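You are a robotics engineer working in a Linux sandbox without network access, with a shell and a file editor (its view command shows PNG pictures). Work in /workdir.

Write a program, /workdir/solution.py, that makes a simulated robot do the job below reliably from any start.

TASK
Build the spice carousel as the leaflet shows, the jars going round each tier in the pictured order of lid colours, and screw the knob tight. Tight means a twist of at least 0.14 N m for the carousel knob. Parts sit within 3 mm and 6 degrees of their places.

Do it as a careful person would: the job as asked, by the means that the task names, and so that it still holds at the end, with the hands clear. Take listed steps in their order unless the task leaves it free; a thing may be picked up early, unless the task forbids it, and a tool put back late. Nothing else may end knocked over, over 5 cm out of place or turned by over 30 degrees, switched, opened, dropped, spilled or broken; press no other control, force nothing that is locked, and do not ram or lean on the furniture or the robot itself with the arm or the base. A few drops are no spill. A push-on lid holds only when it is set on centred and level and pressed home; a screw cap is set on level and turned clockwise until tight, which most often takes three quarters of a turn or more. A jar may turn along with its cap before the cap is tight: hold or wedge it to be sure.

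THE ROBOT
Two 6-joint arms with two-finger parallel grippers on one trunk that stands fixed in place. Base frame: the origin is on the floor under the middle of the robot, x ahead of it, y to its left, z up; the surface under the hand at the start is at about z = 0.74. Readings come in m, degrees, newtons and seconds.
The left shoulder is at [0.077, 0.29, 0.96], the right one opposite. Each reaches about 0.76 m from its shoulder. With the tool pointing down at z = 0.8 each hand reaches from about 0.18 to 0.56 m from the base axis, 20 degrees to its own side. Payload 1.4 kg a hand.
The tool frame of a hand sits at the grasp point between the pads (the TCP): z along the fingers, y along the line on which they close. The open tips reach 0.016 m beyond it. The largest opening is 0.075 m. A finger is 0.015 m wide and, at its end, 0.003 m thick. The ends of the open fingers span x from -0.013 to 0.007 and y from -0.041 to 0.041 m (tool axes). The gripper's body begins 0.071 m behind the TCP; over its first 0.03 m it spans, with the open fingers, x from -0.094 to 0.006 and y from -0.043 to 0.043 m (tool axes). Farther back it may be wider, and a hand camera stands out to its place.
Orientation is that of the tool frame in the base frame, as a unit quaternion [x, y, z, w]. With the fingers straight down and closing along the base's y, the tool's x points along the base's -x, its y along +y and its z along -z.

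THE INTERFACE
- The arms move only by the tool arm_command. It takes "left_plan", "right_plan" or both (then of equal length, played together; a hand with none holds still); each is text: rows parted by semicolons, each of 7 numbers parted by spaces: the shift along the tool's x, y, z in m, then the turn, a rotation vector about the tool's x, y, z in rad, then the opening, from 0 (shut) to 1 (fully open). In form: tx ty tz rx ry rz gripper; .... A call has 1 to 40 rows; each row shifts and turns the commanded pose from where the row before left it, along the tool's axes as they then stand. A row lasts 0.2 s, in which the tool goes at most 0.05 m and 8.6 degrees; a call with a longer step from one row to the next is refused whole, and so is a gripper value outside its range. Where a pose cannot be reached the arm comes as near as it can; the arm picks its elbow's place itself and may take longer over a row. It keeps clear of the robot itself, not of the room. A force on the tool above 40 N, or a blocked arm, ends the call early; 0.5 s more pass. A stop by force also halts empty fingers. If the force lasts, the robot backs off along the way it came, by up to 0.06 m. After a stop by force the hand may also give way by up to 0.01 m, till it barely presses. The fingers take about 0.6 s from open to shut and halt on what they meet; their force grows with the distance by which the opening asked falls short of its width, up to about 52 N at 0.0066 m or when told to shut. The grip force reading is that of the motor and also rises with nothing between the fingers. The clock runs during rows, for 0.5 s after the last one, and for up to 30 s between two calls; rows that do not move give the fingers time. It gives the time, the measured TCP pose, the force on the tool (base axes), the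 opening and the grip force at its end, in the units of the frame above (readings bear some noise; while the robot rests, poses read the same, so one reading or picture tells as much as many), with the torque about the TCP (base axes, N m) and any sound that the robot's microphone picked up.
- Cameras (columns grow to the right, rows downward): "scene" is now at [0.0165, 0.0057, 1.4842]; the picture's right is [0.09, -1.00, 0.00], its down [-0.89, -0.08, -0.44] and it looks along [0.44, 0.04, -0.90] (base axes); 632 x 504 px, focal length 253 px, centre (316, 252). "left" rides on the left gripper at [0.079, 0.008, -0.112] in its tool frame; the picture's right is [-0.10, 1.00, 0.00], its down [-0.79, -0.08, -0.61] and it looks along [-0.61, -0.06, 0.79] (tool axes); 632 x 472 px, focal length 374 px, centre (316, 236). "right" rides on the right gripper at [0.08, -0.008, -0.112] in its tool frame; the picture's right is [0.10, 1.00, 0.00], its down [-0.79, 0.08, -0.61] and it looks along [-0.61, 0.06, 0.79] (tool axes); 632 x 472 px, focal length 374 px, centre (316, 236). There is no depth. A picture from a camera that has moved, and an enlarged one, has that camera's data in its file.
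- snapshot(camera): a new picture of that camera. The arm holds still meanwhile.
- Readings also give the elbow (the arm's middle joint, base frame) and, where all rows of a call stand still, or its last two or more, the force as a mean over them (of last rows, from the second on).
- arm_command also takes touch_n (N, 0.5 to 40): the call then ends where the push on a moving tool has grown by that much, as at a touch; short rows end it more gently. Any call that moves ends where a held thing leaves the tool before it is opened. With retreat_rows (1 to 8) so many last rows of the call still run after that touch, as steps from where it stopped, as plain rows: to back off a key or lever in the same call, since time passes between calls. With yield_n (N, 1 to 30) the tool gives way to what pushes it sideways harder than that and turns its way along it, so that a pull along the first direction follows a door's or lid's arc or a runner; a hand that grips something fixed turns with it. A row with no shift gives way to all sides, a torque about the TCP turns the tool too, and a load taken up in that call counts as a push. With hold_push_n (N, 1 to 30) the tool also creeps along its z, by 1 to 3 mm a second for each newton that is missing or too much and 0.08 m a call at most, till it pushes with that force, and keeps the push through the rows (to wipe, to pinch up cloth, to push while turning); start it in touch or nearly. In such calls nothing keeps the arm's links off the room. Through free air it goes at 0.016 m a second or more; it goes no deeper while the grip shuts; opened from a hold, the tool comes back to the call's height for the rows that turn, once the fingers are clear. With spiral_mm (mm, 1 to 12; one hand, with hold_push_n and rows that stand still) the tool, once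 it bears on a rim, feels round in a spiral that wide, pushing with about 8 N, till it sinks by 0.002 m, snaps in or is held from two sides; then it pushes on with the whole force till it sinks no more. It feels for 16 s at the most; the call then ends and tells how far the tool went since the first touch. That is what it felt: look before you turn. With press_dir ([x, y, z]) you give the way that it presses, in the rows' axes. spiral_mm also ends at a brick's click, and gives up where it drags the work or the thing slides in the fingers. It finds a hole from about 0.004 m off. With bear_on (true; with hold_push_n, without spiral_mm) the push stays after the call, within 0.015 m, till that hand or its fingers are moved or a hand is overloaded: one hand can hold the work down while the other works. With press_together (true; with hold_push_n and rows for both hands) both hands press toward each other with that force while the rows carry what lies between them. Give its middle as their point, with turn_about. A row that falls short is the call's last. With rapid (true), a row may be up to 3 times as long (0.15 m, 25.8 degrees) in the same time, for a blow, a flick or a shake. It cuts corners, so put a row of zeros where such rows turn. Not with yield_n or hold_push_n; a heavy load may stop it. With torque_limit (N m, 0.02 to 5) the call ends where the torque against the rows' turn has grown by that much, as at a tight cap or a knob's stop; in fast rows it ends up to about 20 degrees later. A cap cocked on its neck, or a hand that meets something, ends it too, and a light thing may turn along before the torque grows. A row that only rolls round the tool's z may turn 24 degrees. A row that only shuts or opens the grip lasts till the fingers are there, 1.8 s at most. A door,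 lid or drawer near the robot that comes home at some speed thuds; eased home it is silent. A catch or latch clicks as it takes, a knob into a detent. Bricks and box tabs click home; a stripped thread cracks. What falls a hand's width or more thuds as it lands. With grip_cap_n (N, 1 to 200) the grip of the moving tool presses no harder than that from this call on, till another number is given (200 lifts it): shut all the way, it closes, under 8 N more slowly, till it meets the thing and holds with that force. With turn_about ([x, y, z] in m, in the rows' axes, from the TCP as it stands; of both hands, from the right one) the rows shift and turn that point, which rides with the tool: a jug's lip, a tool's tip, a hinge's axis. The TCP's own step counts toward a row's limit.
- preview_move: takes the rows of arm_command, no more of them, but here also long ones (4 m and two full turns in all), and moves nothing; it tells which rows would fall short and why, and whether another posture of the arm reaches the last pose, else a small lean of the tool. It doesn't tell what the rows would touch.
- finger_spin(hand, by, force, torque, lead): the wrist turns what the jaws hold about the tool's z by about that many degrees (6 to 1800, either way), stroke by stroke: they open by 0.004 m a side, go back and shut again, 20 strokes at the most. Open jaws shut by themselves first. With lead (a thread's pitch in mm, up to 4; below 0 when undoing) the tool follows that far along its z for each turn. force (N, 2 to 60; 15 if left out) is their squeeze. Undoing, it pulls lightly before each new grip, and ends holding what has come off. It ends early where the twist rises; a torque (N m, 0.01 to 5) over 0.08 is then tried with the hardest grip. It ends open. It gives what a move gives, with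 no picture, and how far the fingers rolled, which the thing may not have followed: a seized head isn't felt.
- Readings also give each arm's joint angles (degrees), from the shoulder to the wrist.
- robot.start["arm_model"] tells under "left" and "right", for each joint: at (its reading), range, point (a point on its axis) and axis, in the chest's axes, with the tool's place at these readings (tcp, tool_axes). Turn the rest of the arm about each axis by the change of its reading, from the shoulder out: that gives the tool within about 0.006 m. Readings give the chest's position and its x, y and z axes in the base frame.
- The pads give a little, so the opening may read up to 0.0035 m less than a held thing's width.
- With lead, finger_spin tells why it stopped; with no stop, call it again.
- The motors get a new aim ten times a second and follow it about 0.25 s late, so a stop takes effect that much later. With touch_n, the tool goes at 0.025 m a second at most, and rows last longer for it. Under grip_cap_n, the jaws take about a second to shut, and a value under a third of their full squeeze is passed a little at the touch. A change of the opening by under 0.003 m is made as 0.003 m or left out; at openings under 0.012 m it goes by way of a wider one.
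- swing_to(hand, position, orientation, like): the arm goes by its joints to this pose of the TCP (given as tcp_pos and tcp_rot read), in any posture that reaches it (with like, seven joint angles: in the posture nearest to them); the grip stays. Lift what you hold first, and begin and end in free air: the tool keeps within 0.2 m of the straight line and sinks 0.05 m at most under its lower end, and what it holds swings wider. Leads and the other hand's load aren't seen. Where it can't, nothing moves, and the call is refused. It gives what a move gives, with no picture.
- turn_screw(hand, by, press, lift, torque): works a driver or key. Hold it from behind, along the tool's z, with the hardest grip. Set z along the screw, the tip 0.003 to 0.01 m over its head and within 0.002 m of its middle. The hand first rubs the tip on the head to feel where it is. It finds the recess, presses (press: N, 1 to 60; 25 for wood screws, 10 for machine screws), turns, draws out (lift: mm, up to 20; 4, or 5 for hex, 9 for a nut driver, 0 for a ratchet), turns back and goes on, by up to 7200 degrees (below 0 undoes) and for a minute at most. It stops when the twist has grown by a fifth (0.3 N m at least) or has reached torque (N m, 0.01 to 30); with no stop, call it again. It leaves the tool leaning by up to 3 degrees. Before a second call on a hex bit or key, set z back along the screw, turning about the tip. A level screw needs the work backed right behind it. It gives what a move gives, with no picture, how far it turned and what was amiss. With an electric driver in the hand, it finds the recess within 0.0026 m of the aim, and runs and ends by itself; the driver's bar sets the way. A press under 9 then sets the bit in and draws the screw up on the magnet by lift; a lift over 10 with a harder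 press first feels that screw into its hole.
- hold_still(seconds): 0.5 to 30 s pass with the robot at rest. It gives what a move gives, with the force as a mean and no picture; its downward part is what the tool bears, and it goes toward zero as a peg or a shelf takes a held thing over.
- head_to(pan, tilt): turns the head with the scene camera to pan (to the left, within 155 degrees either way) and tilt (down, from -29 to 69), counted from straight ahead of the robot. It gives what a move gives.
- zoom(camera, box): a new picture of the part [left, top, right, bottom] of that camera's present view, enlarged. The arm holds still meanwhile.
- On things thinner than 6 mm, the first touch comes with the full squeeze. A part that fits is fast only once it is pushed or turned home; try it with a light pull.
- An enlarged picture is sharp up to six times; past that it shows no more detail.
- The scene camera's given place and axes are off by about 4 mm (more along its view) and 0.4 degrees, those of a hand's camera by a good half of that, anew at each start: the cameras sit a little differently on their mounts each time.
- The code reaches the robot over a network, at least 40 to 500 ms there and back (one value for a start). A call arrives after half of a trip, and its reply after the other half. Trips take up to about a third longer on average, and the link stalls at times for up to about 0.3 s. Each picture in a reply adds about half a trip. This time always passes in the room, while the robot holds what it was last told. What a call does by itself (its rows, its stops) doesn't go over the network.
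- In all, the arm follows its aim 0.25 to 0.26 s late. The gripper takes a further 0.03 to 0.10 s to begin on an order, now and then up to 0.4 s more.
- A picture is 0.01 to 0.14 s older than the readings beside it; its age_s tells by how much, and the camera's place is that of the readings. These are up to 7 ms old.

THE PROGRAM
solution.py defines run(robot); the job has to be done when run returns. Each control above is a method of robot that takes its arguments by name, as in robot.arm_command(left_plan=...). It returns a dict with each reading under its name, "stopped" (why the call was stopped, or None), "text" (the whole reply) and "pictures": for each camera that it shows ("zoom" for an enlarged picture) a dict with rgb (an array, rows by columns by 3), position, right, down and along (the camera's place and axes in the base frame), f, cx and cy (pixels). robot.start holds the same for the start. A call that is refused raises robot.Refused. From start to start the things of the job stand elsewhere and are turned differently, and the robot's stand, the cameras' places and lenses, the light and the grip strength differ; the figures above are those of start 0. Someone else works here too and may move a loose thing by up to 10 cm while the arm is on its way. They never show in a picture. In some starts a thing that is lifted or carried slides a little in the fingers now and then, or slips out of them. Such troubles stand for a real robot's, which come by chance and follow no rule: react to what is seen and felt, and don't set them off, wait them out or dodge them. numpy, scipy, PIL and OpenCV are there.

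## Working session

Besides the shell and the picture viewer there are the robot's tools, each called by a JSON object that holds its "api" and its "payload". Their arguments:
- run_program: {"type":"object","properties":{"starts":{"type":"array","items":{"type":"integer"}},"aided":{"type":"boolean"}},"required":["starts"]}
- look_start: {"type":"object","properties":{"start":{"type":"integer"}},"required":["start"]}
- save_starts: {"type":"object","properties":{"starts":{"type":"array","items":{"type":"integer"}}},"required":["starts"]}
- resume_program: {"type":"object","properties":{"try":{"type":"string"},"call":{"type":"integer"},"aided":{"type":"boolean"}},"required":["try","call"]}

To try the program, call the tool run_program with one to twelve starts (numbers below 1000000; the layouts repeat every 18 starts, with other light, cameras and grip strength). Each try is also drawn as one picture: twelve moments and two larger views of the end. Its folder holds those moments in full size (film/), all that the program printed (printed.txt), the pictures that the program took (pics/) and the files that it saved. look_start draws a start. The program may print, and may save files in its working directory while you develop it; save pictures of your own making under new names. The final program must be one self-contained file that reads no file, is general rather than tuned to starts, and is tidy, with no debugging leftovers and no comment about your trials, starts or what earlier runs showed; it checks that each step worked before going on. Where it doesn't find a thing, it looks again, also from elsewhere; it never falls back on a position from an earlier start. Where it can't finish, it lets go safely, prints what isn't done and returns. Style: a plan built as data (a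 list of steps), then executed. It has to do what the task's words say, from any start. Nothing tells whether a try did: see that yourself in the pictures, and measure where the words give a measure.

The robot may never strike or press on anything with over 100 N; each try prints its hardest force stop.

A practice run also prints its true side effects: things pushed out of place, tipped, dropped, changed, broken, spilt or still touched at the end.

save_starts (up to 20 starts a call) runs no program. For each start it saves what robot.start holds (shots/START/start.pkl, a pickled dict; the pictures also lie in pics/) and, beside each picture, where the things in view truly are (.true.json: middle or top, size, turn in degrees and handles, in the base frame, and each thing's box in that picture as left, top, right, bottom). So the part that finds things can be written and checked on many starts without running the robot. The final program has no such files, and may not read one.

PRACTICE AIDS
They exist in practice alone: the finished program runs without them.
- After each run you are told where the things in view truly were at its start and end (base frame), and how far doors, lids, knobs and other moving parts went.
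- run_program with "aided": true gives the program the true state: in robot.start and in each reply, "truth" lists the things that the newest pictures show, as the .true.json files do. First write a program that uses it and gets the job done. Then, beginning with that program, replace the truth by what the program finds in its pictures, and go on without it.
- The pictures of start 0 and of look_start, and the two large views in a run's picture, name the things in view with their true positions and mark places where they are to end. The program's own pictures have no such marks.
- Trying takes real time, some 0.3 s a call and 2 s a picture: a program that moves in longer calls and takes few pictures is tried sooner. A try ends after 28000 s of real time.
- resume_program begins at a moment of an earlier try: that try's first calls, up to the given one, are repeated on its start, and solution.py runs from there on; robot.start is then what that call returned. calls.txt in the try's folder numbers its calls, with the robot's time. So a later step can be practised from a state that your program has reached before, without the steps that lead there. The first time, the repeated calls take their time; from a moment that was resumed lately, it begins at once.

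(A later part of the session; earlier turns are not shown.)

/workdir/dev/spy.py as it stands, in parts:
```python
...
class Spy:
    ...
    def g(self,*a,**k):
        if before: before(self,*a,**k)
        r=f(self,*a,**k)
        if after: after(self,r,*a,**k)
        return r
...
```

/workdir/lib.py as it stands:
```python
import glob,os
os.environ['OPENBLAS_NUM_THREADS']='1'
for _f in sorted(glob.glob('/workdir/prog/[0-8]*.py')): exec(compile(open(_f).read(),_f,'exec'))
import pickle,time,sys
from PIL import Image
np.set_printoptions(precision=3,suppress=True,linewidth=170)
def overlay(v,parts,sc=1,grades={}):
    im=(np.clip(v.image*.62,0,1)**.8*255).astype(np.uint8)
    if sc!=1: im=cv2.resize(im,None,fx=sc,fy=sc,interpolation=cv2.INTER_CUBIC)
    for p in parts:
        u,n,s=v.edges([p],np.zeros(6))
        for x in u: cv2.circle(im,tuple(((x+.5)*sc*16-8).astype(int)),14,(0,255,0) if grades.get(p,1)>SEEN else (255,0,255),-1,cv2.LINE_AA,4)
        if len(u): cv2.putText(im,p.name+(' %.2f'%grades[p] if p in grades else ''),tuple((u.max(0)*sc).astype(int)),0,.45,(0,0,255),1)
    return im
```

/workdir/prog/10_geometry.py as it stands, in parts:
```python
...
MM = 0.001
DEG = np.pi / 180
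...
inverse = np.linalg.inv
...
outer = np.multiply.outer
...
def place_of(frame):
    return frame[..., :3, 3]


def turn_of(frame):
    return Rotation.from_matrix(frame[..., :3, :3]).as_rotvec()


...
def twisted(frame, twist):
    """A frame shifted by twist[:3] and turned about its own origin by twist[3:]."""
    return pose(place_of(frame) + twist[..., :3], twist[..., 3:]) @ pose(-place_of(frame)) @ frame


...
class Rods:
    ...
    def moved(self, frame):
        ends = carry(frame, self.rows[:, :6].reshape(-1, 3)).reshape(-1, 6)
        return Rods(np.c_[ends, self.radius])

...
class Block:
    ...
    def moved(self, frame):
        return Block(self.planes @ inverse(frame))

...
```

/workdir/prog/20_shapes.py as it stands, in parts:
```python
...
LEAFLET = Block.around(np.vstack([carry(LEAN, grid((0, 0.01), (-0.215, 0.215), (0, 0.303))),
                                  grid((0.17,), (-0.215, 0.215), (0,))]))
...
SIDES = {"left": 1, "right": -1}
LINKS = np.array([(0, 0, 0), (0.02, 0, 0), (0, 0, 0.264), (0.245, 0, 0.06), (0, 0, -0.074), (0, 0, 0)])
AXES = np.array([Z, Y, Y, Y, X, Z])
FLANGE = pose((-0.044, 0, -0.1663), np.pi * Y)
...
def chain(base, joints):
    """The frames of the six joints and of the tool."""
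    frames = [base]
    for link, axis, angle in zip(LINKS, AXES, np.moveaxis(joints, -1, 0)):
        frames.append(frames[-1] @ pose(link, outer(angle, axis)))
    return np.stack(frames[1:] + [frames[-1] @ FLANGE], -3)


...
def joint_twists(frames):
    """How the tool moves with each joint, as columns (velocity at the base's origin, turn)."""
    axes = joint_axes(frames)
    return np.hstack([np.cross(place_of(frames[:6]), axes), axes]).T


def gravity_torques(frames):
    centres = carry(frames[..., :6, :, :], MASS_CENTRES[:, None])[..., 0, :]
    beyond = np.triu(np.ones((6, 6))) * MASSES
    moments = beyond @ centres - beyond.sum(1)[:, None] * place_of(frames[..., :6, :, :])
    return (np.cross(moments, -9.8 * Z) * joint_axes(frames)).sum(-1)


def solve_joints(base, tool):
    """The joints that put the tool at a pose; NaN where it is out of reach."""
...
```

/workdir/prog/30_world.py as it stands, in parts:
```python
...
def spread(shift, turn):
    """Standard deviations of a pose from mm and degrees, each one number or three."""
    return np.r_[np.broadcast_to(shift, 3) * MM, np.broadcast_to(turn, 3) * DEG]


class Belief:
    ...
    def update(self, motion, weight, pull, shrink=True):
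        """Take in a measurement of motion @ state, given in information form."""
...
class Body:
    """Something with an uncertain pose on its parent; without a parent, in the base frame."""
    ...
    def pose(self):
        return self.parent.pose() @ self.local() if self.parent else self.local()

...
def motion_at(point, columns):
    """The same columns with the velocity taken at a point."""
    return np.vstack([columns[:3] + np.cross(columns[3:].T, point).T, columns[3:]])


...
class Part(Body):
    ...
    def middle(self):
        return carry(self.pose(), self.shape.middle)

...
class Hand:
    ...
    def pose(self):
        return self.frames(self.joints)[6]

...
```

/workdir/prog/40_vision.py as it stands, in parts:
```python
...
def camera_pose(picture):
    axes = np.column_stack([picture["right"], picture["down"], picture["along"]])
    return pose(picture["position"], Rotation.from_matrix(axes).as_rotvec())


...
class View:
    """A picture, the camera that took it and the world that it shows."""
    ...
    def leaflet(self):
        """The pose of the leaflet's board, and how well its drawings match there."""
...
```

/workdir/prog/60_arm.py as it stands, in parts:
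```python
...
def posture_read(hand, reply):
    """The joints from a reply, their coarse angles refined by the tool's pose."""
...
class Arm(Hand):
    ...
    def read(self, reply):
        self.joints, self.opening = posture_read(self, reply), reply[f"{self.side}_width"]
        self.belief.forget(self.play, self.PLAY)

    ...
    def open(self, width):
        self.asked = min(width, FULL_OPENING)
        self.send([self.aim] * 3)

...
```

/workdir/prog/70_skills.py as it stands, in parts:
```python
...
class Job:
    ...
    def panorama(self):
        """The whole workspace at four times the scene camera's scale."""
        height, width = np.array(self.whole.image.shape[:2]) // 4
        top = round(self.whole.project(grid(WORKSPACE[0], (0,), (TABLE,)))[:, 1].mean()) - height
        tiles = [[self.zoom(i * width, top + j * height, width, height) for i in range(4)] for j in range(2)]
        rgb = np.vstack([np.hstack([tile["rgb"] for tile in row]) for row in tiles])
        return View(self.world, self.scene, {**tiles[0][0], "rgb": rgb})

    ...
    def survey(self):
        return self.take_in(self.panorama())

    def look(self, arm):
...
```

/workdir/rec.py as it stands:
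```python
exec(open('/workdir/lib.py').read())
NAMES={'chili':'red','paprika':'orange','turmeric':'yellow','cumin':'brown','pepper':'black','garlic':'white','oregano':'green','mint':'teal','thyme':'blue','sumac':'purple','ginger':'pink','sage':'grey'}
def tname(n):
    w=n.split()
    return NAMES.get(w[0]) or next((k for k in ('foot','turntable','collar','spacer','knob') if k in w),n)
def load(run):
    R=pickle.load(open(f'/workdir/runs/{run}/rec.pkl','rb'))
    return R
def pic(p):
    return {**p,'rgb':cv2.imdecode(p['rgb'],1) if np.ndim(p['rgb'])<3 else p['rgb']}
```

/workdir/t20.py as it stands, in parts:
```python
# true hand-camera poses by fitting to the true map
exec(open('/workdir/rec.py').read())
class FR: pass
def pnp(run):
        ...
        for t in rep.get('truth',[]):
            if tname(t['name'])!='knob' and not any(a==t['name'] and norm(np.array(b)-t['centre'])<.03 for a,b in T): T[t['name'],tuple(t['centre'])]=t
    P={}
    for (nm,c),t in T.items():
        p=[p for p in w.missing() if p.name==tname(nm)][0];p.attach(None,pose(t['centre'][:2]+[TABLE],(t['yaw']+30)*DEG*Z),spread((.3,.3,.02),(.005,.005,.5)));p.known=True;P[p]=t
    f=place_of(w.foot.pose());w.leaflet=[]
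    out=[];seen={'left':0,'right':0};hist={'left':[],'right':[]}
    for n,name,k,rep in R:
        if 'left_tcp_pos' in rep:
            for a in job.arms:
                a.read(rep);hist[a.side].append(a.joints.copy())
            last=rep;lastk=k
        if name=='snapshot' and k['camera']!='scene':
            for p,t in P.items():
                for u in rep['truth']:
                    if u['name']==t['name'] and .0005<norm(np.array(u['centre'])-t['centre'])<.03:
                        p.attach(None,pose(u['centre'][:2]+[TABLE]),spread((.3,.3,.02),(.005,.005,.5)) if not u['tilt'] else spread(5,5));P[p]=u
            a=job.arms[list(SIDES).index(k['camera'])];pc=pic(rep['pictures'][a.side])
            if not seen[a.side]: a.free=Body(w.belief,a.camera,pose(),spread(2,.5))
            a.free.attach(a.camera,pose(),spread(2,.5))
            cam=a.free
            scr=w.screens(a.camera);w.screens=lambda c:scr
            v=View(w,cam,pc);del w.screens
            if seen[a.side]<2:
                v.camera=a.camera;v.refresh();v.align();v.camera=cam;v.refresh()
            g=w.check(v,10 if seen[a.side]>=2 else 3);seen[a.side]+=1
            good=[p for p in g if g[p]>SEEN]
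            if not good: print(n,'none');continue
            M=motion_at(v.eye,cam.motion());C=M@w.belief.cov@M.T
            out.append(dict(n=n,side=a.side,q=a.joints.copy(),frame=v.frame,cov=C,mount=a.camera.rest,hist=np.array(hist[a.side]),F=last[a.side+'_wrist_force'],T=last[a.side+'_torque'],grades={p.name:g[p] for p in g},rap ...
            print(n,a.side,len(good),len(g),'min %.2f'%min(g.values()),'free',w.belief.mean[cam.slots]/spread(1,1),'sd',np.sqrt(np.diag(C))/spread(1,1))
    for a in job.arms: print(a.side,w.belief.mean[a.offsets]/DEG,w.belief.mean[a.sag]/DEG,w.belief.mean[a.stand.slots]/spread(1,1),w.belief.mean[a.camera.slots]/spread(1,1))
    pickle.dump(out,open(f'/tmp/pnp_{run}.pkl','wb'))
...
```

```bash
cd /workdir; tail -n 2 /tmp/a0.txt; tail -n 2 /tmp/a7.txt; cat > t21.py <<'EOF'
# regress the arm's error model on true camera poses
exec(open('/workdir/lib.py').read())
from scipy.optimize import least_squares
def trail(hist,width):
    "play state from the sequence of resting postures"
    s=np.zeros(6)
    for a,b in zip(hist[:-1],hist[1:]): s=np.clip(s-(b-a)/width,-1,1)
    return s
TERMS={
 'stand':(6,spread(2,.3)),'mount':(6,spread(2.5,.25)),'off':(6,np.full(6,3*DEG)),'sag':(6,np.full(6,.3*DEG)),
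 'trail':(6,np.full(6,.3*DEG)),'gain':(6,np.full(6,.03)),'cos':(6,np.full(6,1.5*DEG)),'sin':(6,np.full(6,1.5*DEG)),'links':(18,np.full(18,2*MM)),'twist':(18,np.full(18,.5*DEG)),'gsign':(6,np.full(6,.3*DEG)),
 'fric':(6,np.full(6,.3*DEG))}
def fitm(D,side,terms,show=False):
    base=pose((.06,.3*SIDES[side],.96));Q=np.array([d['q'] for d in D]);F=np.array([d['frame'] for d in D])
    G=gravity_torques(chain(base,Q));S=np.array([trail(d['hist'],.4*DEG)*(not d['rapid']) for d in D])
    TQ=np.array([motion_at(place_of(fr[6]),joint_twists(fr)).T@np.r_[d['F'],d['T']] for fr,d in zip(chain(base,Q),D)])
    W=np.array([np.linalg.cholesky(inverse(d['cov']+np.diag(spread(.15,.03)**2))).T for d in D])
    sd=np.concatenate([TERMS[t][1] for t in terms]);cuts=np.cumsum([TERMS[t][0] for t in terms])[:-1]
    def raw(x):
        P={t:np.zeros(TERMS[t][0]) for t in TERMS};P.update(zip(terms,np.split(x*sd,cuts)))
        q=Q+P['off']+P['sag']*G+P['trail']*S+P['gain']*Q+P['cos']*(np.cos(Q)-1)+P['sin']*np.sin(Q)+P['gsign']*np.tanh(G/.15)+P['fric']*TQ
        f=twisted(base,P['stand'])
        for j in range(6): f=f@pose(LINKS[j]+P['links'][3*j:3*j+3],P['twist'][3*j:3*j+3])@pose(turn=outer(q[:,j],AXES[j]))
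        f=f@FLANGE@twisted(D[0]['mount'],P['mount'])
        return np.c_[place_of(F)-place_of(f),turn_of(F@inverse(f))],P,f
    res=lambda x:np.r_[np.einsum('nij,nj->ni',W,raw(x)[0]).ravel(),x]
    s=least_squares(res,np.zeros(len(sd)),loss='soft_l1',f_scale=2);e,P,f=raw(s.x)
    tip=np.array([e_[:3]+np.cross(e_[3:],.14*f_[:3,2]) for e_,f_ in zip(e,f)])
    print('%-40s cost %6.0f n %d tip rms'%(' '.join(terms),2*s.cost,e.size),np.sqrt((tip**2).mean(0))/MM,'rot',np.sqrt((e[:,3:]**2).mean(0))/DEG)
    if show:
        for t in terms: print('     ',t,P[t]/(spread(1,1) if t in('stand','mount') else MM if t=='links' else .01 if t=='gain' else DEG))
    return e
if __name__=='__main__':
  for run in sys.argv[1:]:
    A=pickle.load(open(f'/tmp/pnp_{run}.pkl','rb'))
    for side in SIDES:
        D=[d for d in A if d['side']==side];print(run,side)
        B=['stand','mount','off']
        for extra in ([],['sag'],['sag','trail'],['sag','trail','fric'],['sag','trail','gain'],['sag','trail','sin','cos'],['sag','trail','links'],['sag','trail','twist'],['sag','trail','gsign']): fitm(D,side,B+extra,extra==['sag','trail'])
EOF
python3 t21.py 013_start0 013_start7
```

```text
left [ 0.122 -0.927  0.059 -3.135 -0.326 -2.107] [ 0.     0.051  0.061  0.11   0.032 -0.   ] [-11.279  -3.893  -0.864   0.324  -0.198   0.002] [-0.457  2.342  1.592 -0.257  0.127 -0.037]
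right [ 0.8    0.257  0.101 -0.36  -2.441 -0.181] [ 0.     0.021  0.058  0.112  0.003 -0.   ] [ 1.904  0.812 -0.877 -0.235 -0.702  0.045] [-2.563  1.354 -2.169 -0.134 -0.057 -0.023]
left [ 0.257 -0.193  0.156 -1.117 -0.729  4.913] [0.    0.036 0.059 0.053 0.034 0.   ] [-2.944  3.358 -0.664  0.173 -0.444  0.003] [ 1.121 -1.128 -1.791  0.008  0.212  0.006]
right [ 0.095  0.021  0.117 -1.224 -0.532  0.719] [0.    0.021 0.019 0.023 0.005 0.   ] [-4.104  1.554 -0.359 -0.23  -0.4    0.021] [-2.551 -3.08   0.237 -0.051 -0.056  0.064]
013_start0 left
stand mount off                          cost    689 n 240 tip rms [0.635 1.036 0.403] rot [0.256 0.214 0.129]
stand mount off sag                      cost    487 n 240 tip rms [0.469 0.838 0.513] rot [0.159 0.23  0.128]
stand mount off sag trail                cost    451 n 240 tip rms [0.454 0.794 0.487] rot [0.159 0.227 0.121]
      stand [-13.091  -3.954  -0.569   0.32   -0.224   0.001]
      mount [-0.296  2.845  2.63  -0.084  0.011 -0.04 ]
      off [ 0.147 -0.804  0.049 -3.056 -0.093 -2.165]
      sag [0.    0.055 0.005 0.467 0.672 0.   ]
      trail [ 0.063  0.015  0.008  0.005  0.011 -0.009]
stand mount off sag trail fric           cost    434 n 240 tip rms [0.448 0.793 0.459] rot [0.16  0.222 0.119]
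stand mount off sag trail gain           cost    443 n 240 tip rms [0.447 0.794 0.478] rot [0.16  0.222 0.122]
stand mount off sag trail sin cos        cost    436 n 240 tip rms [0.463 0.774 0.487] rot [0.163 0.226 0.121]
stand mount off sag trail links          cost    407 n 240 tip rms [0.444 0.784 0.346] rot [0.142 0.221 0.117]
stand mount off sag trail twist          cost    412 n 240 tip rms [0.464 0.714 0.484] rot [0.154 0.236 0.105]
stand mount off sag trail gsign          cost    420 n 240 tip rms [0.478 0.791 0.465] rot [0.152 0.226 0.122]
013_start0 right
stand mount off                          cost    507 n 276 tip rms [0.409 0.546 0.471] rot [0.124 0.198 0.133]
stand mount off sag                      cost    400 n 276 tip rms [0.38  0.418 0.276] rot [0.142 0.139 0.133]
stand mount off sag trail                cost    390 n 276 tip rms [0.378 0.418 0.277] rot [0.14  0.136 0.13 ]
      stand [ 2.577  1.671 -1.289 -0.098 -1.066  0.008]
      mount [-2.957  0.778 -2.09  -0.208 -0.425 -0.011]
      off [ 0.864  0.506  0.387 -0.116 -2.563 -0.178]
      sag [0.    0.03  0.019 0.318 0.233 0.   ]
      trail [0.014 0.005 0.016 0.02  0.014 0.03 ]
stand mount off sag trail fric           cost    377 n 276 tip rms [0.373 0.412 0.27 ] rot [0.141 0.134 0.131]
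stand mount off sag trail gain           cost    372 n 276 tip rms [0.4   0.425 0.3  ] rot [0.141 0.141 0.127]
stand mount off sag trail sin cos        cost    360 n 276 tip rms [0.428 0.424 0.28 ] rot [0.152 0.149 0.124]
stand mount off sag trail links          cost    359 n 276 tip rms [0.382 0.414 0.266] rot [0.139 0.136 0.13 ]
stand mount off sag trail twist          cost    370 n 276 tip rms [0.382 0.396 0.264] rot [0.145 0.143 0.127]
stand mount off sag trail gsign          cost    375 n 276 tip rms [0.369 0.418 0.272] rot [0.144 0.136 0.13 ]
013_start7 left
stand mount off                          cost    771 n 312 tip rms [0.423 0.865 0.412] rot [0.174 0.123 0.157]
stand mount off sag                      cost    601 n 312 tip rms [0.371 0.652 0.412] rot [0.126 0.11  0.154]
stand mount off sag trail                cost    557 n 312 tip rms [0.355 0.603 0.363] rot [0.127 0.112 0.151]
      stand [-2.788  3.212 -0.381  0.161 -0.532  0.003]
      mount [ 1.129 -1.222 -1.354  0.006  0.162  0.001]
      off [ 0.274 -0.173  0.49  -1.111 -0.756  4.881]
      sag [ 0.     0.043 -0.015  0.37   0.697  0.   ]
      trail [ 0.05   0.024  0.008  0.015 -0.039 -0.036]
stand mount off sag trail fric           cost    549 n 312 tip rms [0.357 0.601 0.369] rot [0.128 0.111 0.149]
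stand mount off sag trail gain           cost    541 n 312 tip rms [0.371 0.58  0.38 ] rot [0.123 0.116 0.153]
stand mount off sag trail sin cos        cost    518 n 312 tip rms [0.365 0.552 0.387] rot [0.121 0.12  0.154]
stand mount off sag trail links          cost    498 n 312 tip rms [0.351 0.512 0.331] rot [0.115 0.109 0.15 ]
stand mount off sag trail twist          cost    491 n 312 tip rms [0.321 0.569 0.341] rot [0.1   0.097 0.143]
stand mount off sag trail gsign          cost    515 n 312 tip rms [0.311 0.577 0.38 ] rot [0.146 0.106 0.152]
013_start7 right
stand mount off                          cost    368 n 192 tip rms [0.502 0.609 0.916] rot [0.126 0.157 0.153]
stand mount off sag                      cost    310 n 192 tip rms [0.452 0.57  0.937] rot [0.16  0.174 0.154]
stand mount off sag trail                cost    301 n 192 tip rms [0.459 0.559 0.911] rot [0.16  0.172 0.153]
      stand [-3.53   1.926 -0.068 -0.225 -0.433  0.001]
      mount [-3.044 -3.29   1.713 -0.11  -0.044  0.058]
      off [ 0.106 -0.516  0.7   -1.322 -0.569  0.683]
      sag [ 0.     0.044 -0.028  0.407  0.325  0.   ]
      trail [ 0.008  0.03   0.01   0.014  0.005 -0.01 ]
stand mount off sag trail fric           cost    291 n 192 tip rms [0.451 0.563 0.919] rot [0.16  0.171 0.152]
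stand mount off sag trail gain           cost    278 n 192 tip rms [0.444 0.585 0.798] rot [0.157 0.169 0.146]
stand mount off sag trail sin cos        cost    262 n 192 tip rms [0.443 0.618 0.735] rot [0.159 0.149 0.135]
stand mount off sag trail links          cost    270 n 192 tip rms [0.403 0.578 0.646] rot [0.154 0.154 0.157]
stand mount off sag trail twist          cost    253 n 192 tip rms [0.391 0.617 0.817] rot [0.17  0.159 0.11 ]
stand mount off sag trail gsign          cost    295 n 192 tip rms [0.453 0.55  0.896] rot [0.148 0.167 0.157]
```

```bash
cd /workdir; cat > t22.py <<'EOF'
# replay reads and looks of a run without grasps through the estimator
exec(open('/workdir/rec.py').read())
class Replay:
    def __init__(s,R): s.R=R;s.start=R[0][3];s.i=0
    def seek(s,name):
        while True:
            s.i+=1
            if s.R[s.i][1]==name:
                r=s.R[s.i][3];return {**r,'pictures':{c:pic(p) for c,p in r['pictures'].items()}}
    def snapshot(s,camera): return s.seek('snapshot')
    def zoom(s,camera,box): return s.seek('zoom')
def replay(run,every=6):
    R=load(run);rb=Replay(R);job=Job(rb);w=job.world
    for a in job.arms: a.read(R[4][3])
    picture=rb.snapshot('scene')['pictures']['scene']
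    job.scene=Body(w.belief,None,camera_pose(picture),spread(3,.3));job.whole=View(w,job.scene,picture)
    w.leaflet=[LEAFLET.moved(job.panorama().leaflet()[1])];job.survey()
    try: P={d['n']:d for d in pickle.load(open(f'/tmp/pnp_{run}.pkl','rb'))}
    except OSError: P={}
    T0=R[0][3]['truth'];ft=next(t for t in T0 if 'foot' in t['name'])['centre'];c=0
    while rb.i+1<len(R):
        n,name,k,rep=R[rb.i+1]
        if 'left_tcp_pos' in rep:
            for a in job.arms:
                if k.get('hand')==a.side or a.side+'_plan' in k: a.read(rep)
        if name=='snapshot' and k['camera']!='scene':
            a=job.arms[list(SIDES).index(k['camera'])];g=job.look(a);c+=1;m=w.belief.mean
            if c%every==0 or c<5: print(n,a.side[0],'min %.2f'%min(g.values(),default=0),'foot',((w.foot.middle()[0]-ft)/MM).round(1),'stand',(m[a.stand.slots]/spread(1,1)).round(1),'off',(m[a.offsets]/DEG).round(1),'cam',(m[a.camera.slots]/spread(1,1)).round(1),'scene',(m[job.scene.slots]/spread(1,1)).round(1))
        else: rb.i+=1
    return job
if __name__=='__main__':
    np.set_printoptions(linewidth=220)
    replay(sys.argv[1])
EOF
python3 t22.py 013_start0
```

```text
24 l min 0.57 foot [ 5.6  2.4 -0.5] stand [-0.7  0.1 -1.2 -0.  -0.   0. ] off [ 0.9 -0.9  0.9 -3.1 -0.4 -2.7] cam [ 1.6 -0.1  1.  -0.  -0.   0. ] scene [ 1.7  1.2  2.2  0.  -0.3 -0.1]
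26 l min 0.86 foot [ 7.5 -2.1 -0.5] stand [-4.3 -1.8 -1.   0.1 -0.2 -0. ] off [-0.7 -0.2  0.1 -3.2  0.1 -1.3] cam [-0.4  4.3  0.1 -0.1  0.  -0.1] scene [ 4.  -2.1  2.1 -0.  -0.2 -0.2]
29 r min 0.78 foot [ 6.2 -3.  -0.4] stand [ 0.6  0.7  0.5 -0.1  0.   0. ] off [ 1.   0.3 -0.8  0.  -2.8 -0.7] cam [-0.7  0.5 -0.2  0.  -0.  -0. ] scene [ 2.7 -2.1  2.6 -0.  -0.2 -0.4]
31 r min 0.90 foot [ 4.4 -4.3 -0.4] stand [ 1.9 -0.4  0.4 -0.4 -0.4  0. ] off [ 0.7  0.6 -0.2  0.2 -2.7 -0.4] cam [-1.2  1.2  0.3 -0.3 -0.  -0. ] scene [ 2.1 -3.3  2.7 -0.  -0.2 -0.4]
36 l min 0.83 foot [ 0.7 -1.7 -0.3] stand [-8.5 -2.5 -2.6  0.  -0.3 -0. ] off [-0.9 -0.6  0.2 -2.5  0.2 -1.2] cam [-0.9  4.8  2.  -0.2 -0.  -0.1] scene [-0.4 -1.7  2.4 -0.  -0.1 -0.2]
48 l min 0.51 foot [ 1.1  5.7 -0. ] stand [-8.6  3.4 -2.1  0.3 -0.2  0. ] off [-0.2 -1.   0.3 -3.  -0.  -2.3] cam [-1.   2.   0.4 -0.1  0.1 -0. ] scene [ 0.7  7.   3.2  0.1 -0.  -0.6]
60 l min 0.83 foot [ 2.2 17.   0.2] stand [-6.1 17.9 -0.9  0.2 -0.2  0. ] off [-0.7 -1.   0.4 -3.1 -0.  -2.3] cam [-0.7  3.1  1.3 -0.1  0.1 -0.1] scene [ 1.3 20.4  4.2  0.2 -0.  -1.1]
72 l min 0.80 foot [ 1.3 23.7  0.3] stand [-12.   20.   -1.8   0.2  -0.3   0. ] off [ 0.  -0.7  0.6 -3.   0.1 -2.2] cam [-0.2  3.5  1.2  0.   0.1 -0.1] scene [-0.1 21.8  4.7  0.2 -0.  -0.3]
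84 l min 0.52 foot [ 3.6 18.2  0.4] stand [-4.4 21.9 -2.2  0.1 -0.4 -0. ] off [-1.  -0.3  0.3 -3.1  0.1 -2.2] cam [-0.7  3.5  0.8  0.   0.1 -0.1] scene [ 2.2 23.2  4.6  0.2 -0.1 -1.4]
96 l min 0.81 foot [ 5.3 16.4  0.4] stand [-2.2 21.2 -1.5  0.1 -0.4 -0. ] off [-1.1 -0.3  0.2 -3.2 -0.  -2.2] cam [-0.6  3.3  1.4  0.   0.1 -0.1] scene [ 3.8 22.7  5.   0.1 -0.1 -1.5]
108 l min 0.69 foot [2.4 4.7 0.4] stand [-2.8 11.4 -0.3  0.1 -0.4 -0. ] off [-1.5 -0.3  0.1 -3.3 -0.  -2.2] cam [-0.1  3.1  2.4 -0.   0.1 -0.1] scene [ 1.5 13.9  5.1  0.1 -0.  -1.9]
121 r min 0.28 foot [7.7 2.1 0.5] stand [ 2.5  9.3  0.4 -0.2 -0.9 -0. ] off [-0.2  0.3 -0.2  0.  -2.4 -0.5] cam [-2.6 -0.2 -1.1 -0.1  0.   0. ] scene [ 6.2  9.6  5.   0.  -0.1 -1.5]
133 r min 0.91 foot [10.   0.8  0.6] stand [ 5.   7.7 -0.3 -0.1 -1.1  0. ] off [-0.1 -0.  -0.  -0.4 -2.6 -0.2] cam [-3.2 -0.3 -1.5 -0.5 -0.1  0. ] scene [ 8.   7.2  5.4 -0.  -0.1 -1.3]
145 r min 0.83 foot [15.   4.4  0.6] stand [13.6  7.5 -1.1 -0.1 -1.2  0. ] off [ 0.6  0.5  0.1 -0.4 -2.7 -0.2] cam [-3.5  0.2 -2.6 -0.4 -0.2 -0. ] scene [12.   5.5  4.4  0.  -0.2 -0.5]
157 r min 0.91 foot [14.6  1.9  0.7] stand [15.   4.3 -1.9 -0.1 -1.1  0. ] off [ 0.8  0.1  0.4 -0.3 -2.7 -0.2] cam [-3.7  0.  -2.5 -0.4 -0.2  0. ] scene [11.6  2.   4.2  0.  -0.2 -0.3]
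169 r min 0.91 foot [ 9.4 -4.   0.8] stand [ 9.7 -0.3 -1.7 -0.1 -1.1  0. ] off [ 0.6  0.   0.5 -0.2 -2.7 -0.2] cam [-3.4  0.2 -1.5 -0.3 -0.3 -0. ] scene [ 7.  -2.4  4.3  0.  -0.1 -0.5]
181 r min 0.96 foot [16.3  3.7  0.9] stand [21.4  1.5 -0.9 -0.1 -1.1  0.1] off [ 1.6  0.3  0.4 -0.2 -2.7 -0.3] cam [-3.   0.3 -1.3 -0.3 -0.3 -0. ] scene [12.7 -1.2  3.9  0.  -0.2  0.5]
193 r min 0.90 foot [30.3 13.9  0.9] stand [40.2  5.2 -0.4 -0.  -1.1  0.1] off [ 2.6  0.6  0.2 -0.3 -2.7 -0.2] cam [-3.   0.5 -1.4 -0.4 -0.3 -0. ] scene [24.8  1.6  3.3  0.  -0.3  1.6]
```

```bash
cd /workdir; for n in 55 65 99; do grep -A9 "^#$n " runs/013_start0/dev.txt | cut -c1-200; echo; done; python3 - <<'EOF'
import cv2,numpy as np
ims=[cv2.resize(cv2.imread('/workdir/runs/013_start0/ov_%04d.jpg'%n),None,fx=.66,fy=.66,interpolation=cv2.INTER_AREA) for n in (56,66,100,58,68,102)]
cv2.imwrite('/tmp/m.jpg',np.vstack([np.hstack(ims[:3]),np.hstack(ims[3:])]))
EOF
```

```text
#55 143.4s arm_command {'left_plan': 14} F[0.4, -0.8, 2.4] T[-0.03, 0.07, 0.03] w55.1 g0 {'left hand out of reach, approached as far as the arm can': "row 9 (row 9: the arm would meet the robot's body
      follow left q [-35.51 -16.67  66.44 -61.62  11.26  35.77] err [ 0.12 -2.1  -1.24  4.64 -0.06  0.14] mm [-4.64  3.44  8.64] band [0.47 1.61 1.29 2.   0.74 0.79]
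#56 view left: turntable 0.86 foot 0.97 purple 1.00 white 0.80 pink 0.96 red 0.96 green 0.79 | missing ['knob']
      belief-truth foot [ 1.25 16.86  0.12] tilt 0.0/0 [0.38, -0.02, 0.834] -90.0 yellow [ 0.65 16.51 -0.03] tilt 0.0/0 [0.203, 0.199, 0.774] -167.0
#57 147.2s arm_command {'left_plan': 17, 'rapid': True} F[2.6, -0.4, 0.1] T[0.02, 0.07, 0.01] w55.1 g0 {'left hand out of reach, approached as far as the arm can': "row 7 (row 7: the arm would meet th
      settle left err [ 0.02 -2.29 -1.91  6.6   0.69 -0.37] mm [-6.13  7.09 10.66] droop [0. 0. 0. 0. 0. 0.]
#58 view left: turntable 0.85 foot 0.95 purple 1.00 white 0.83 pink 0.97 red 1.00 green 0.85 | missing ['knob']
      belief-truth foot [ 1.75 18.94  0.14] tilt 0.0/0 [0.38, -0.02, 0.834] -90.0 yellow [ 0.95 14.52 -0.04] tilt 0.0/0 [0.203, 0.203, 0.774] -168.0
#59 156.5s arm_command {'left_plan': 33, 'rapid': True} F[-1.4, 1.9, 0.8] T[0.0, 0.03, -0.03] w55.1 g0 
      settle left err [-0.09 -2.29 -1.93  7.23  1.17 -0.3 ] mm [-7.6   9.35 10.57] droop [0. 0. 0. 0. 0. 0.]

#65 172.8s arm_command {'left_plan': 12} F[1.9, 0.3, 0.0] T[-0.01, -0.02, 0.04] w55.1 g0 
      follow left q [-23.6   33.16  14.17 -70.73  -2.1   -3.6 ] err [ 0.26  0.01 -1.    3.2   1.17 -0.25] mm [-3.75  7.75  1.17] band [0.51 1.34 0.6  2.   1.25 0.68]
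#66 view left: foot 0.67 pink 0.76 red 0.62 teal 0.79 green 0.42 | missing ['black', 'knob', 'blue']
      belief-truth foot [ 4.95 19.73  0.17] tilt 0.0/0 [0.38, -0.02, 0.834] -90.0 red [ 4.28 20.27 -0.02] tilt 0.0/0 [0.462, 0.107, 0.774] -83.0
#67 179.5s arm_command {'left_plan': 17, 'rapid': True} F[0.1, 0.1, 0.0] T[0.02, -0.04, 0.04] w55.1 g0 
      settle left err [ 0.4   0.15 -0.64  3.07  2.09 -0.79] mm [-4.07 12.44 -2.18] droop [0. 0. 0. 0. 0. 0.]
#68 view left: foot 0.71 pink 0.91 red 0.58 teal 0.61 green 0.74 | missing ['black', 'knob', 'blue']
      belief-truth foot [ 1.96 24.92  0.15] tilt 0.0/0 [0.38, -0.02, 0.834] -90.0 red [-5.22 27.59 -0.02] tilt 0.0/0 [0.468, 0.105, 0.774] -72.0
#69 189.5s arm_command {'left_plan': 33, 'rapid': True} F[0.4, -0.7, -0.4] T[0.02, 0.01, 0.0] w55.1 g0 
      settle left err [ 0.37  0.27 -0.53  2.78  2.13 -0.92] mm [-3.94 12.35 -3.2 ] droop [0. 0. 0. 0. 0. 0.]

#99 282.6s arm_command {'left_plan': 11} F[0.7, -1.5, 1.2] T[-0.05, -0.02, 0.04] w55.1 g0 
      follow left q [-38.71  17.62  18.02 -22.69  12.9  -57.48] err [ 0.06  0.72 -2.34  3.66  0.13  0.52] mm [-1.5   1.74  8.26] band [0.57 1.96 1.06 0.44 0.23 0.93]
#100 view left: foot 1.00 purple 0.93 white 0.87 pink 0.82 yellow 0.85 red 0.92 knob 0.85 collar 0.65 green 1.00 | missing ['black']
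      belief-truth foot [ 0.04 28.22  0.26] tilt 0.0/0 [0.38, -0.02, 0.834] -90.0 purple [ 2.12 29.79 -0.19] tilt 0.0/0 [0.308, 0.185, 0.774] 95.0
#101 287.5s arm_command {'left_plan': 12} F[-0.3, -0.2, 4.4] T[-0.06, -0.11, 0.02] w55.1 g0 
      follow left q [-38.65  25.99  27.68 -37.29  16.92 -57.41] err [ 0.11 -0.21 -0.49  5.85  4.02  0.32] mm [-6.44 19.2  15.01] band [0.57 2.02 1.21 2.   0.23 0.93]
#102 view left: foot 1.00 purple 0.43 white 0.78 pink 0.82 yellow 0.95 red 1.00 | missing ['black']
      belief-truth foot [-0.2  26.21  0.25] tilt 0.0/0 [0.38, -0.02, 0.834] -90.0 purple [ 7.33 29.17 -3.  ] tilt 0.0/11 [0.314, 0.188, 0.777] 95.0
#103 293.2s arm_command {'left_plan': 17, 'rapid': True} F[0.5, 0.0, -0.7] T[0.01, 0.01, -0.05] w55.1 g0 
      settle left err [ 0.1   0.59 -0.21  3.43  1.31  0.23] mm [-8.14 11.11  2.84] droop [0. 0. 0. 0. 0. 0.]
```

View /tmp/m.jpg

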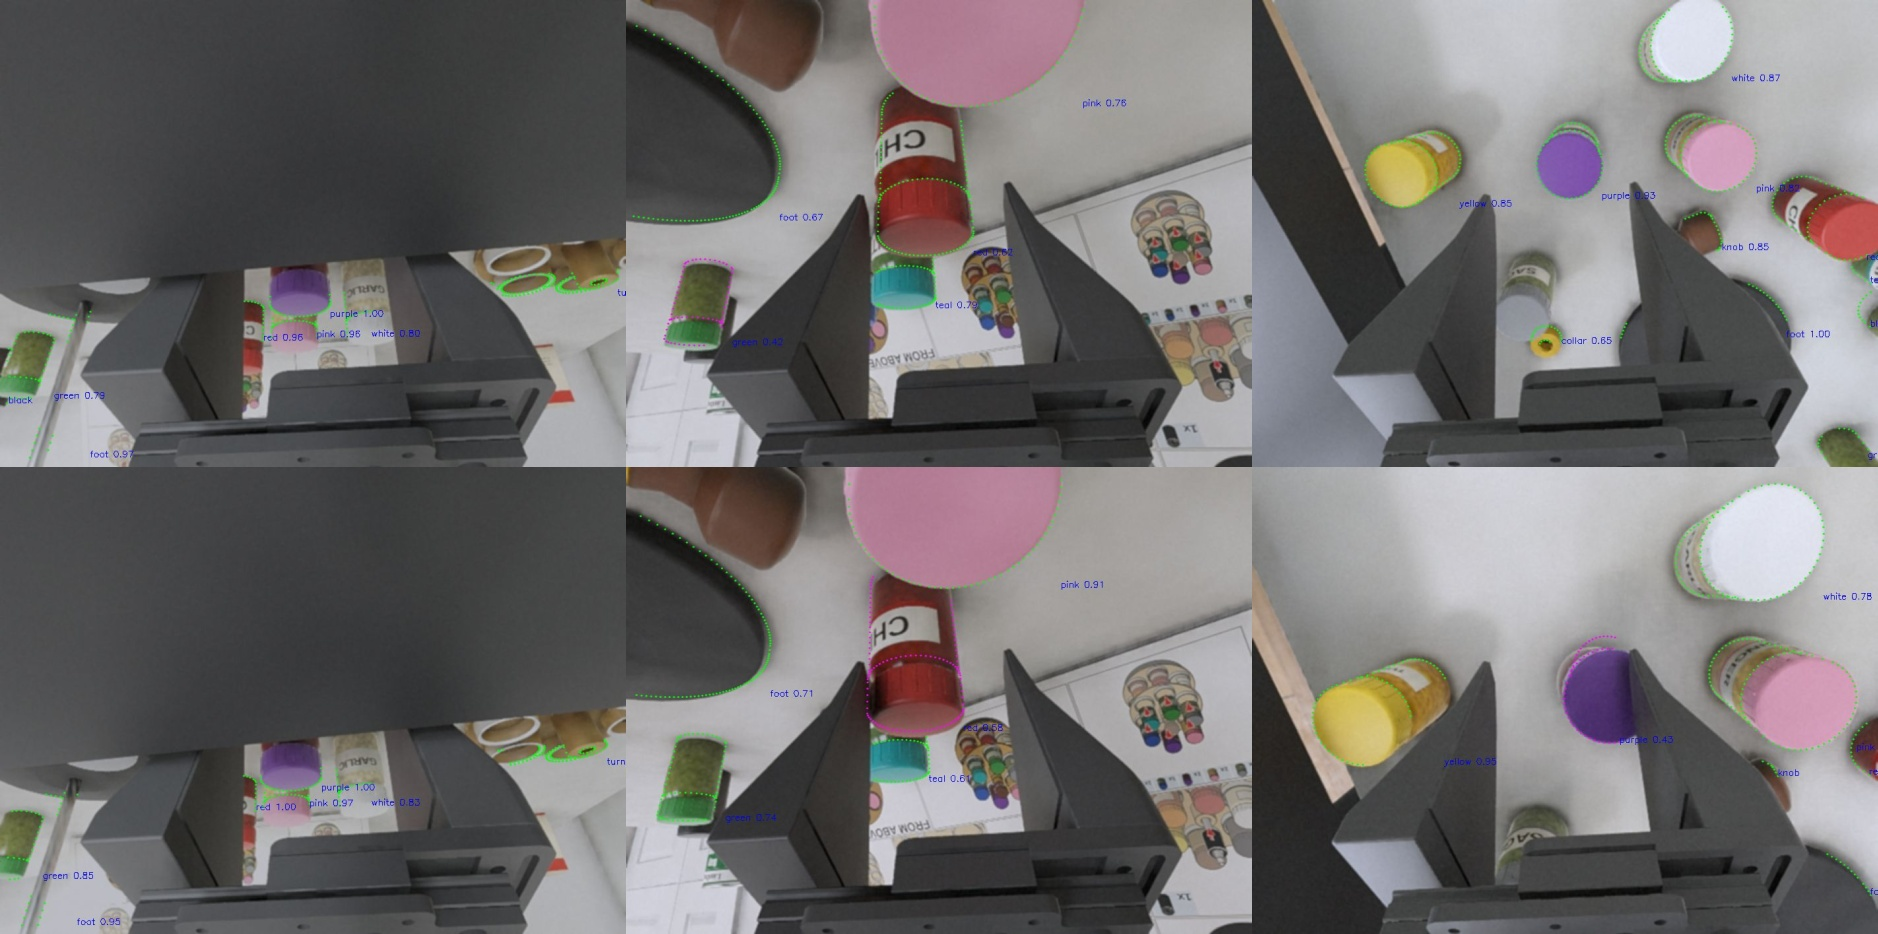

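```bash
cd /workdir; grep -h "out of reach" runs/013_start*/dev.txt | cut -c1-520 | head; grep -c . runs/013_start7/dev.txt; grep -E "settle" runs/013_start7/dev.txt | cut -c1-130 | head -40
```

```text
#55 143.4s arm_command {'left_plan': 14} F[0.4, -0.8, 2.4] T[-0.03, 0.07, 0.03] w55.1 g0 {'left hand out of reach, approached as far as the arm can': "row 9 (row 9: the arm would meet the robot's body; short by 0.005 m and 0.0 degrees)"}
#57 147.2s arm_command {'left_plan': 17, 'rapid': True} F[2.6, -0.4, 0.1] T[0.02, 0.07, 0.01] w55.1 g0 {'left hand out of reach, approached as far as the arm can': "row 7 (row 7: the arm would meet the robot's body; short by 0.004 m and 2.0 degrees)"}
TROUBLE a pose is out of reach
TROUBLE a pose is out of reach
352
      settle left err [-0.05 -0.2  -0.19  0.32 -0.14  0.16] mm [ 0.21 -1.03  2.43] droop [0. 0. 0. 0. 0. 0.]
      settle left err [-0.04  0.02 -0.12  0.13 -0.03 -0.11] mm [-0.08 -0.37  0.36] droop [0. 0. 0. 0. 0. 0.]
      settle left err [ 0.01  0.01  0.11  0.15 -0.14 -0.04] mm [-1.35  0.15 -0.82] droop [0. 0. 0. 0. 0. 0.]
      settle left err [-0.04  0.29 -0.03  0.11  0.05 -0.09] mm [-1.03  0.24 -2.24] droop [0. 0. 0. 0. 0. 0.]
      settle left err [ 0.18  0.42 -0.05  0.11 -0.07 -0.13] mm [ 0.4   1.92 -3.2 ] droop [0. 0. 0. 0. 0. 0.]
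      settle left err [ 0.08  0.14  0.5  -0.21  0.06 -0.02] mm [-0.44  2.2  -3.23] droop [0. 0. 0. 0. 0. 0.]
      settle left err [ 0.24  0.    0.38  0.01 -0.14 -0.39] mm [-2.45  1.98 -1.53] droop [0. 0. 0. 0. 0. 0.]
      settle left err [ 0.18  0.1   0.41 -0.02 -0.12 -0.29] mm [-2.81  1.68 -2.24] droop [0. 0. 0. 0. 0. 0.]
      settle left err [ 0.25 -0.01  0.6  -0.16 -0.18 -0.43] mm [-3.6   1.82 -2.44] droop [0. 0. 0. 0. 0. 0.]
      settle left err [ 0.36  0.01  0.51 -0.28 -0.17 -0.32] mm [-2.4   2.35 -2.08] droop [0. 0. 0. 0. 0. 0.]
      settle left err [ 0.5   0.05  0.32  0.06 -0.06 -0.3 ] mm [-2.55  2.75 -1.24] droop [0. 0. 0. 0. 0. 0.]
      settle left err [ 0.36  0.02  0.32  0.   -0.02 -0.26] mm [-2.27  2.09 -1.11] droop [0. 0. 0. 0. 0. 0.]
      settle left err [ 0.3  -0.27  0.43  0.08  0.15 -0.06] mm [-2.8   1.57  0.14] droop [0. 0. 0. 0. 0. 0.]
      settle left err [ 0.27 -0.09  0.18 -0.04  0.07 -0.02] mm [-1.38  1.85 -0.15] droop [0. 0. 0. 0. 0. 0.]
      settle left err [ 0.21  0.16  0.51  0.17  0.11 -0.22] mm [-3.82  3.19 -2.81] droop [0. 0. 0. 0. 0. 0.]
      settle left err [ 0.2   0.08  0.55 -0.15 -0.   -0.17] mm [-2.73  2.38 -2.39] droop [0. 0. 0. 0. 0. 0.]
      settle left err [ 0.15  0.02  0.08  0.21  0.01 -0.04] mm [ 0.07  2.01 -0.97] droop [0. 0. 0. 0. 0. 0.]
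      settle left err [ 0.18  0.17  0.53 -0.11  0.09 -0.07] mm [-0.52  3.49 -4.39] droop [0. 0. 0. 0. 0. 0.]
      settle left err [ 0.41  0.1   0.41 -0.05 -0.11 -0.16] mm [-1.11  3.45 -1.59] droop [0. 0. 0. 0. 0. 0.]
      settle left err [ 0.37  0.05  0.27  0.12 -0.15 -0.13] mm [-1.02  2.99 -0.86] droop [0. 0. 0. 0. 0. 0.]
      settle right err [-0.12 -0.55  0.27  0.11  0.05  0.12] mm [-0.34 -0.85  3.23] droop [0. 0. 0. 0. 0. 0.]
      settle right err [-0.13 -0.01  0.02  0.14  0.1  -0.07] mm [-0.84 -0.76 -0.1 ] droop [0. 0. 0. 0. 0. 0.]
      settle right err [ 0.06  0.19  0.28  0.11  0.13 -0.23] mm [-2.83 -1.08 -2.01] droop [0. 0. 0. 0. 0. 0.]
      settle right err [ 0.07  0.09  0.24 -0.11  0.06 -0.14] mm [-1.5  -0.32 -1.32] droop [0. 0. 0. 0. 0. 0.]
      settle right err [ 0.09 -0.19  0.72 -0.07  0.08 -0.06] mm [-3.6   0.03 -1.24] droop [0. 0. 0. 0. 0. 0.]
      settle right err [ 0.02  0.03  0.6  -0.16  0.09  0.13] mm [-3.03 -0.45 -2.38] droop [0. 0. 0. 0. 0. 0.]
      settle right err [ 0.27 -0.27  0.69  0.11  0.06 -0.17] mm [-4.75 -0.34 -1.6 ] droop [0. 0. 0. 0. 0. 0.]
      settle right err [ 0.31  0.08  0.55 -0.11 -0.13 -0.15] mm [-3.85 -0.12 -3.06] droop [0. 0. 0. 0. 0. 0.]
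      settle right err [ 0.03 -0.01  0.89 -0.08  0.04  0.19] mm [-4.05 -1.25 -4.25] droop [0. 0. 0. 0. 0. 0.]
      settle right err [ 0.1  -0.13  0.58  0.04  0.03  0.06] mm [-2.97 -0.03 -1.78] droop [0. 0. 0. 0. 0. 0.]
      settle right err [ 0.15 -0.28  0.37  0.41 -0.23 -0.37] mm [-3.82 -0.38 -1.03] droop [0. 0. 0. 0. 0. 0.]
      settle right err [ 0.23 -0.38  0.46  0.1  -0.3  -0.08] mm [-2.83 -0.26 -0.74] droop [0. 0. 0. 0. 0. 0.]
```

```bash
cd /workdir; cat > t23.py <<'EOF'
# joints against the commanded pose, from the rows
exec(open('/workdir/rec.py').read())
class H: pass
for run in sys.argv[1:]:
  R=load(run)
  for side in SIDES:
    h=H();h.side=side;h.sign=SIDES[side];h.base=pose((.06,.3*h.sign,.96));T=None;E=[]
    for n,name,k,r in R:
        if name=='swing_to' and k['hand']==side: T=pose(k['position'],Rotation.from_quat(k['orientation']).as_rotvec())
        if name=='arm_command' and side+'_plan' in k and T is not None:
            rows=np.array([[float(x) for x in row.split()] for row in k[side+'_plan'].split(';')])
            for row in rows: T=T@pose(row[:3],row[3:6])
            q=posture_read(h,r);e=(q-solve_joints(h.base,T))/DEG
            if k.get('rapid'): print(n,side[0],len(rows),'q',(q/DEG).round(),'e',e.round(2),'G',gravity_torques(chain(h.base,q)).round(1)[1:4]);E.append(e)
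    print(np.mean(E,0),np.std(E,0))
EOF
python3 t23.py 013_start7
```

```text
37 l 17 q [-14.  61. -30. -43.  16.  47.] e [-0.03 -0.2  -0.18  0.32 -0.17  0.12] G [12.9  5.5  0.3]
39 l 33 q [-14.  61. -29. -43.  16.  47.] e [-0.03  0.02 -0.13  0.13 -0.04 -0.12] G [12.9  5.5  0.3]
47 l 17 q [-17.  33.  15. -77.  -1.  -7.] e [-0.05  0.01  0.12  0.18  0.05 -0.04] G [9.9 5.2 0.7]
49 l 33 q [-18.  34.  15. -77.  -1.  -7.] e [-0.03  0.3  -0.02  0.14  0.11 -0.08] G [9.9 5.2 0.7]
57 l 17 q [-56.  57. -31. -35.   1.   0.] e [ 0.1   0.44 -0.01  0.15  0.03 -0.08] G [12.7  5.5  0.2]
59 l 33 q [-56.  57. -30. -35.   1.   0.] e [ 0.07  0.18  0.51 -0.23  0.09  0.01] G [12.6  5.5  0.2]
67 l 17 q [-16.  29.  18. -55.  18.  58.] e [ 0.27  0.    0.38  0.03 -0.19 -0.31] G [8.9 4.7 0.2]
69 l 33 q [-16.  30.  18. -55.  18.  58.] e [ 0.23  0.08  0.4  -0.   -0.11 -0.27] G [8.9 4.7 0.2]
77 l 17 q [-10.  28.  22. -60.  28.  61.] e [ 0.27 -0.05  0.59 -0.11 -0.26 -0.43] G [8.7 4.6 0.3]
79 l 33 q [-10.  28.  22. -61.  28.  61.] e [ 0.45  0.01  0.51 -0.26 -0.23 -0.29] G [8.7 4.6 0.3]
87 l 17 q [ -6.  19.  38. -65.   1.  -1.] e [ 0.28  0.03  0.3   0.08 -0.   -0.17] G [7.  4.2 0.2]
89 l 33 q [ -6.  19.  38. -65.   1.  -1.] e [ 0.34  0.02  0.32  0.04  0.07 -0.18] G [7.  4.2 0.2]
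97 l 17 q [ 29.  53. -13. -38. -14.  84.] e [ 0.32 -0.28  0.41  0.05  0.18 -0.1 ] G [11.6  4.8 -0. ]
99 l 33 q [ 29.  53. -14. -38. -14.  85.] e [ 0.33 -0.08  0.19 -0.01  0.1  -0.03] G [11.7  4.8 -0. ]
108 l 17 q [-21.  36.  19. -60. -18. -75.] e [ 0.29  0.17  0.54  0.15  0.15 -0.14] G [9.2 4.2 0.1]
110 l 33 q [-21.  35.  19. -60. -18. -75.] e [ 0.27  0.1   0.56 -0.16  0.05 -0.05] G [9.2 4.2 0.1]
118 l 17 q [-47.  55. -24. -60.  -2. -10.] e [ 0.31 -0.01  0.1   0.26  0.06 -0.03] G [12.9  5.9  0.7]
120 l 33 q [-47.  55. -24. -60.  -2.  -9.] e [ 0.31  0.16  0.55 -0.1   0.11 -0.07] G [12.8  5.9  0.7]
128 l 17 q [-42.  33.  17. -39.  11. -53.] e [ 0.13  0.05  0.38 -0.08  0.02 -0.19] G [ 8.7  4.  -0.3]
130 l 33 q [-42.  33.  17. -39.  11. -53.] e [ 0.24  0.06  0.28  0.07 -0.07 -0.14] G [ 8.7  4.1 -0.3]
[ 0.203  0.051  0.29   0.033 -0.003 -0.129] [0.146 0.153 0.233 0.151 0.127 0.122]
139 r 17 q [ -3.  54. -20. -33.   1.  91.] e [-0.02 -0.55  0.26  0.12  0.12  0.16] G [12.  5. -0.]
141 r 33 q [ -3.  55. -21. -33.   1.  90.] e [-0.08 -0.01  0.04  0.17  0.13 -0.03] G [12.  5. -0.]
149 r 17 q [ 36.  25.  25. -58.   1.   1.] e [ 0.05  0.18  0.29  0.16  0.09 -0.18] G [8.2 4.6 0.2]
151 r 33 q [ 36.  25.  24. -59.   1.   1.] e [ 0.1   0.08  0.25 -0.07 -0.01 -0.06] G [8.3 4.6 0.2]
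159 r 17 q [ 11.  45.  -9. -35.   1. -45.] e [ 0.08 -0.21  0.68 -0.12  0.02 -0.06] G [11.   4.9 -0. ]
161 r 33 q [ 11.  46.  -9. -35.   1. -45.] e [ 0.05  0.01  0.58 -0.19  0.07  0.13] G [11.   4.9 -0. ]
169 r 17 q [ 29.  29.  22. -78. -10. -21.] e [ 0.12 -0.24  0.66  0.11  0.11 -0.02] G [9.1 5.  0.7]
171 r 33 q [ 29.  29.  22. -78. -10. -21.] e [ 0.15  0.09  0.54 -0.12 -0.02 -0.08] G [9.1 5.  0.7]
179 r 17 q [ 16.  57. -29. -46.   1.  -0.] e [ 0.03 -0.02  0.85 -0.16  0.12  0.13] G [12.9  5.7  0.5]
181 r 33 q [ 16.  57. -30. -45.   1.  -1.] e [ 0.2  -0.09  0.57 -0.01  0.12 -0.02] G [12.9  5.7  0.5]
189 r 17 q [  4.  -5.  65. -81.  20.  37.] e [ 0.31 -0.26  0.41  0.38 -0.34 -0.23] G [3.6 4.3 0.5]
191 r 33 q [  4.  -5.  65. -82.  20.  37.] e [ 0.23 -0.37  0.49  0.12 -0.34 -0.16] G [3.6 4.3 0.5]
[ 0.102 -0.115  0.467  0.033  0.007 -0.034] [0.105 0.206 0.216 0.165 0.162 0.119]
```

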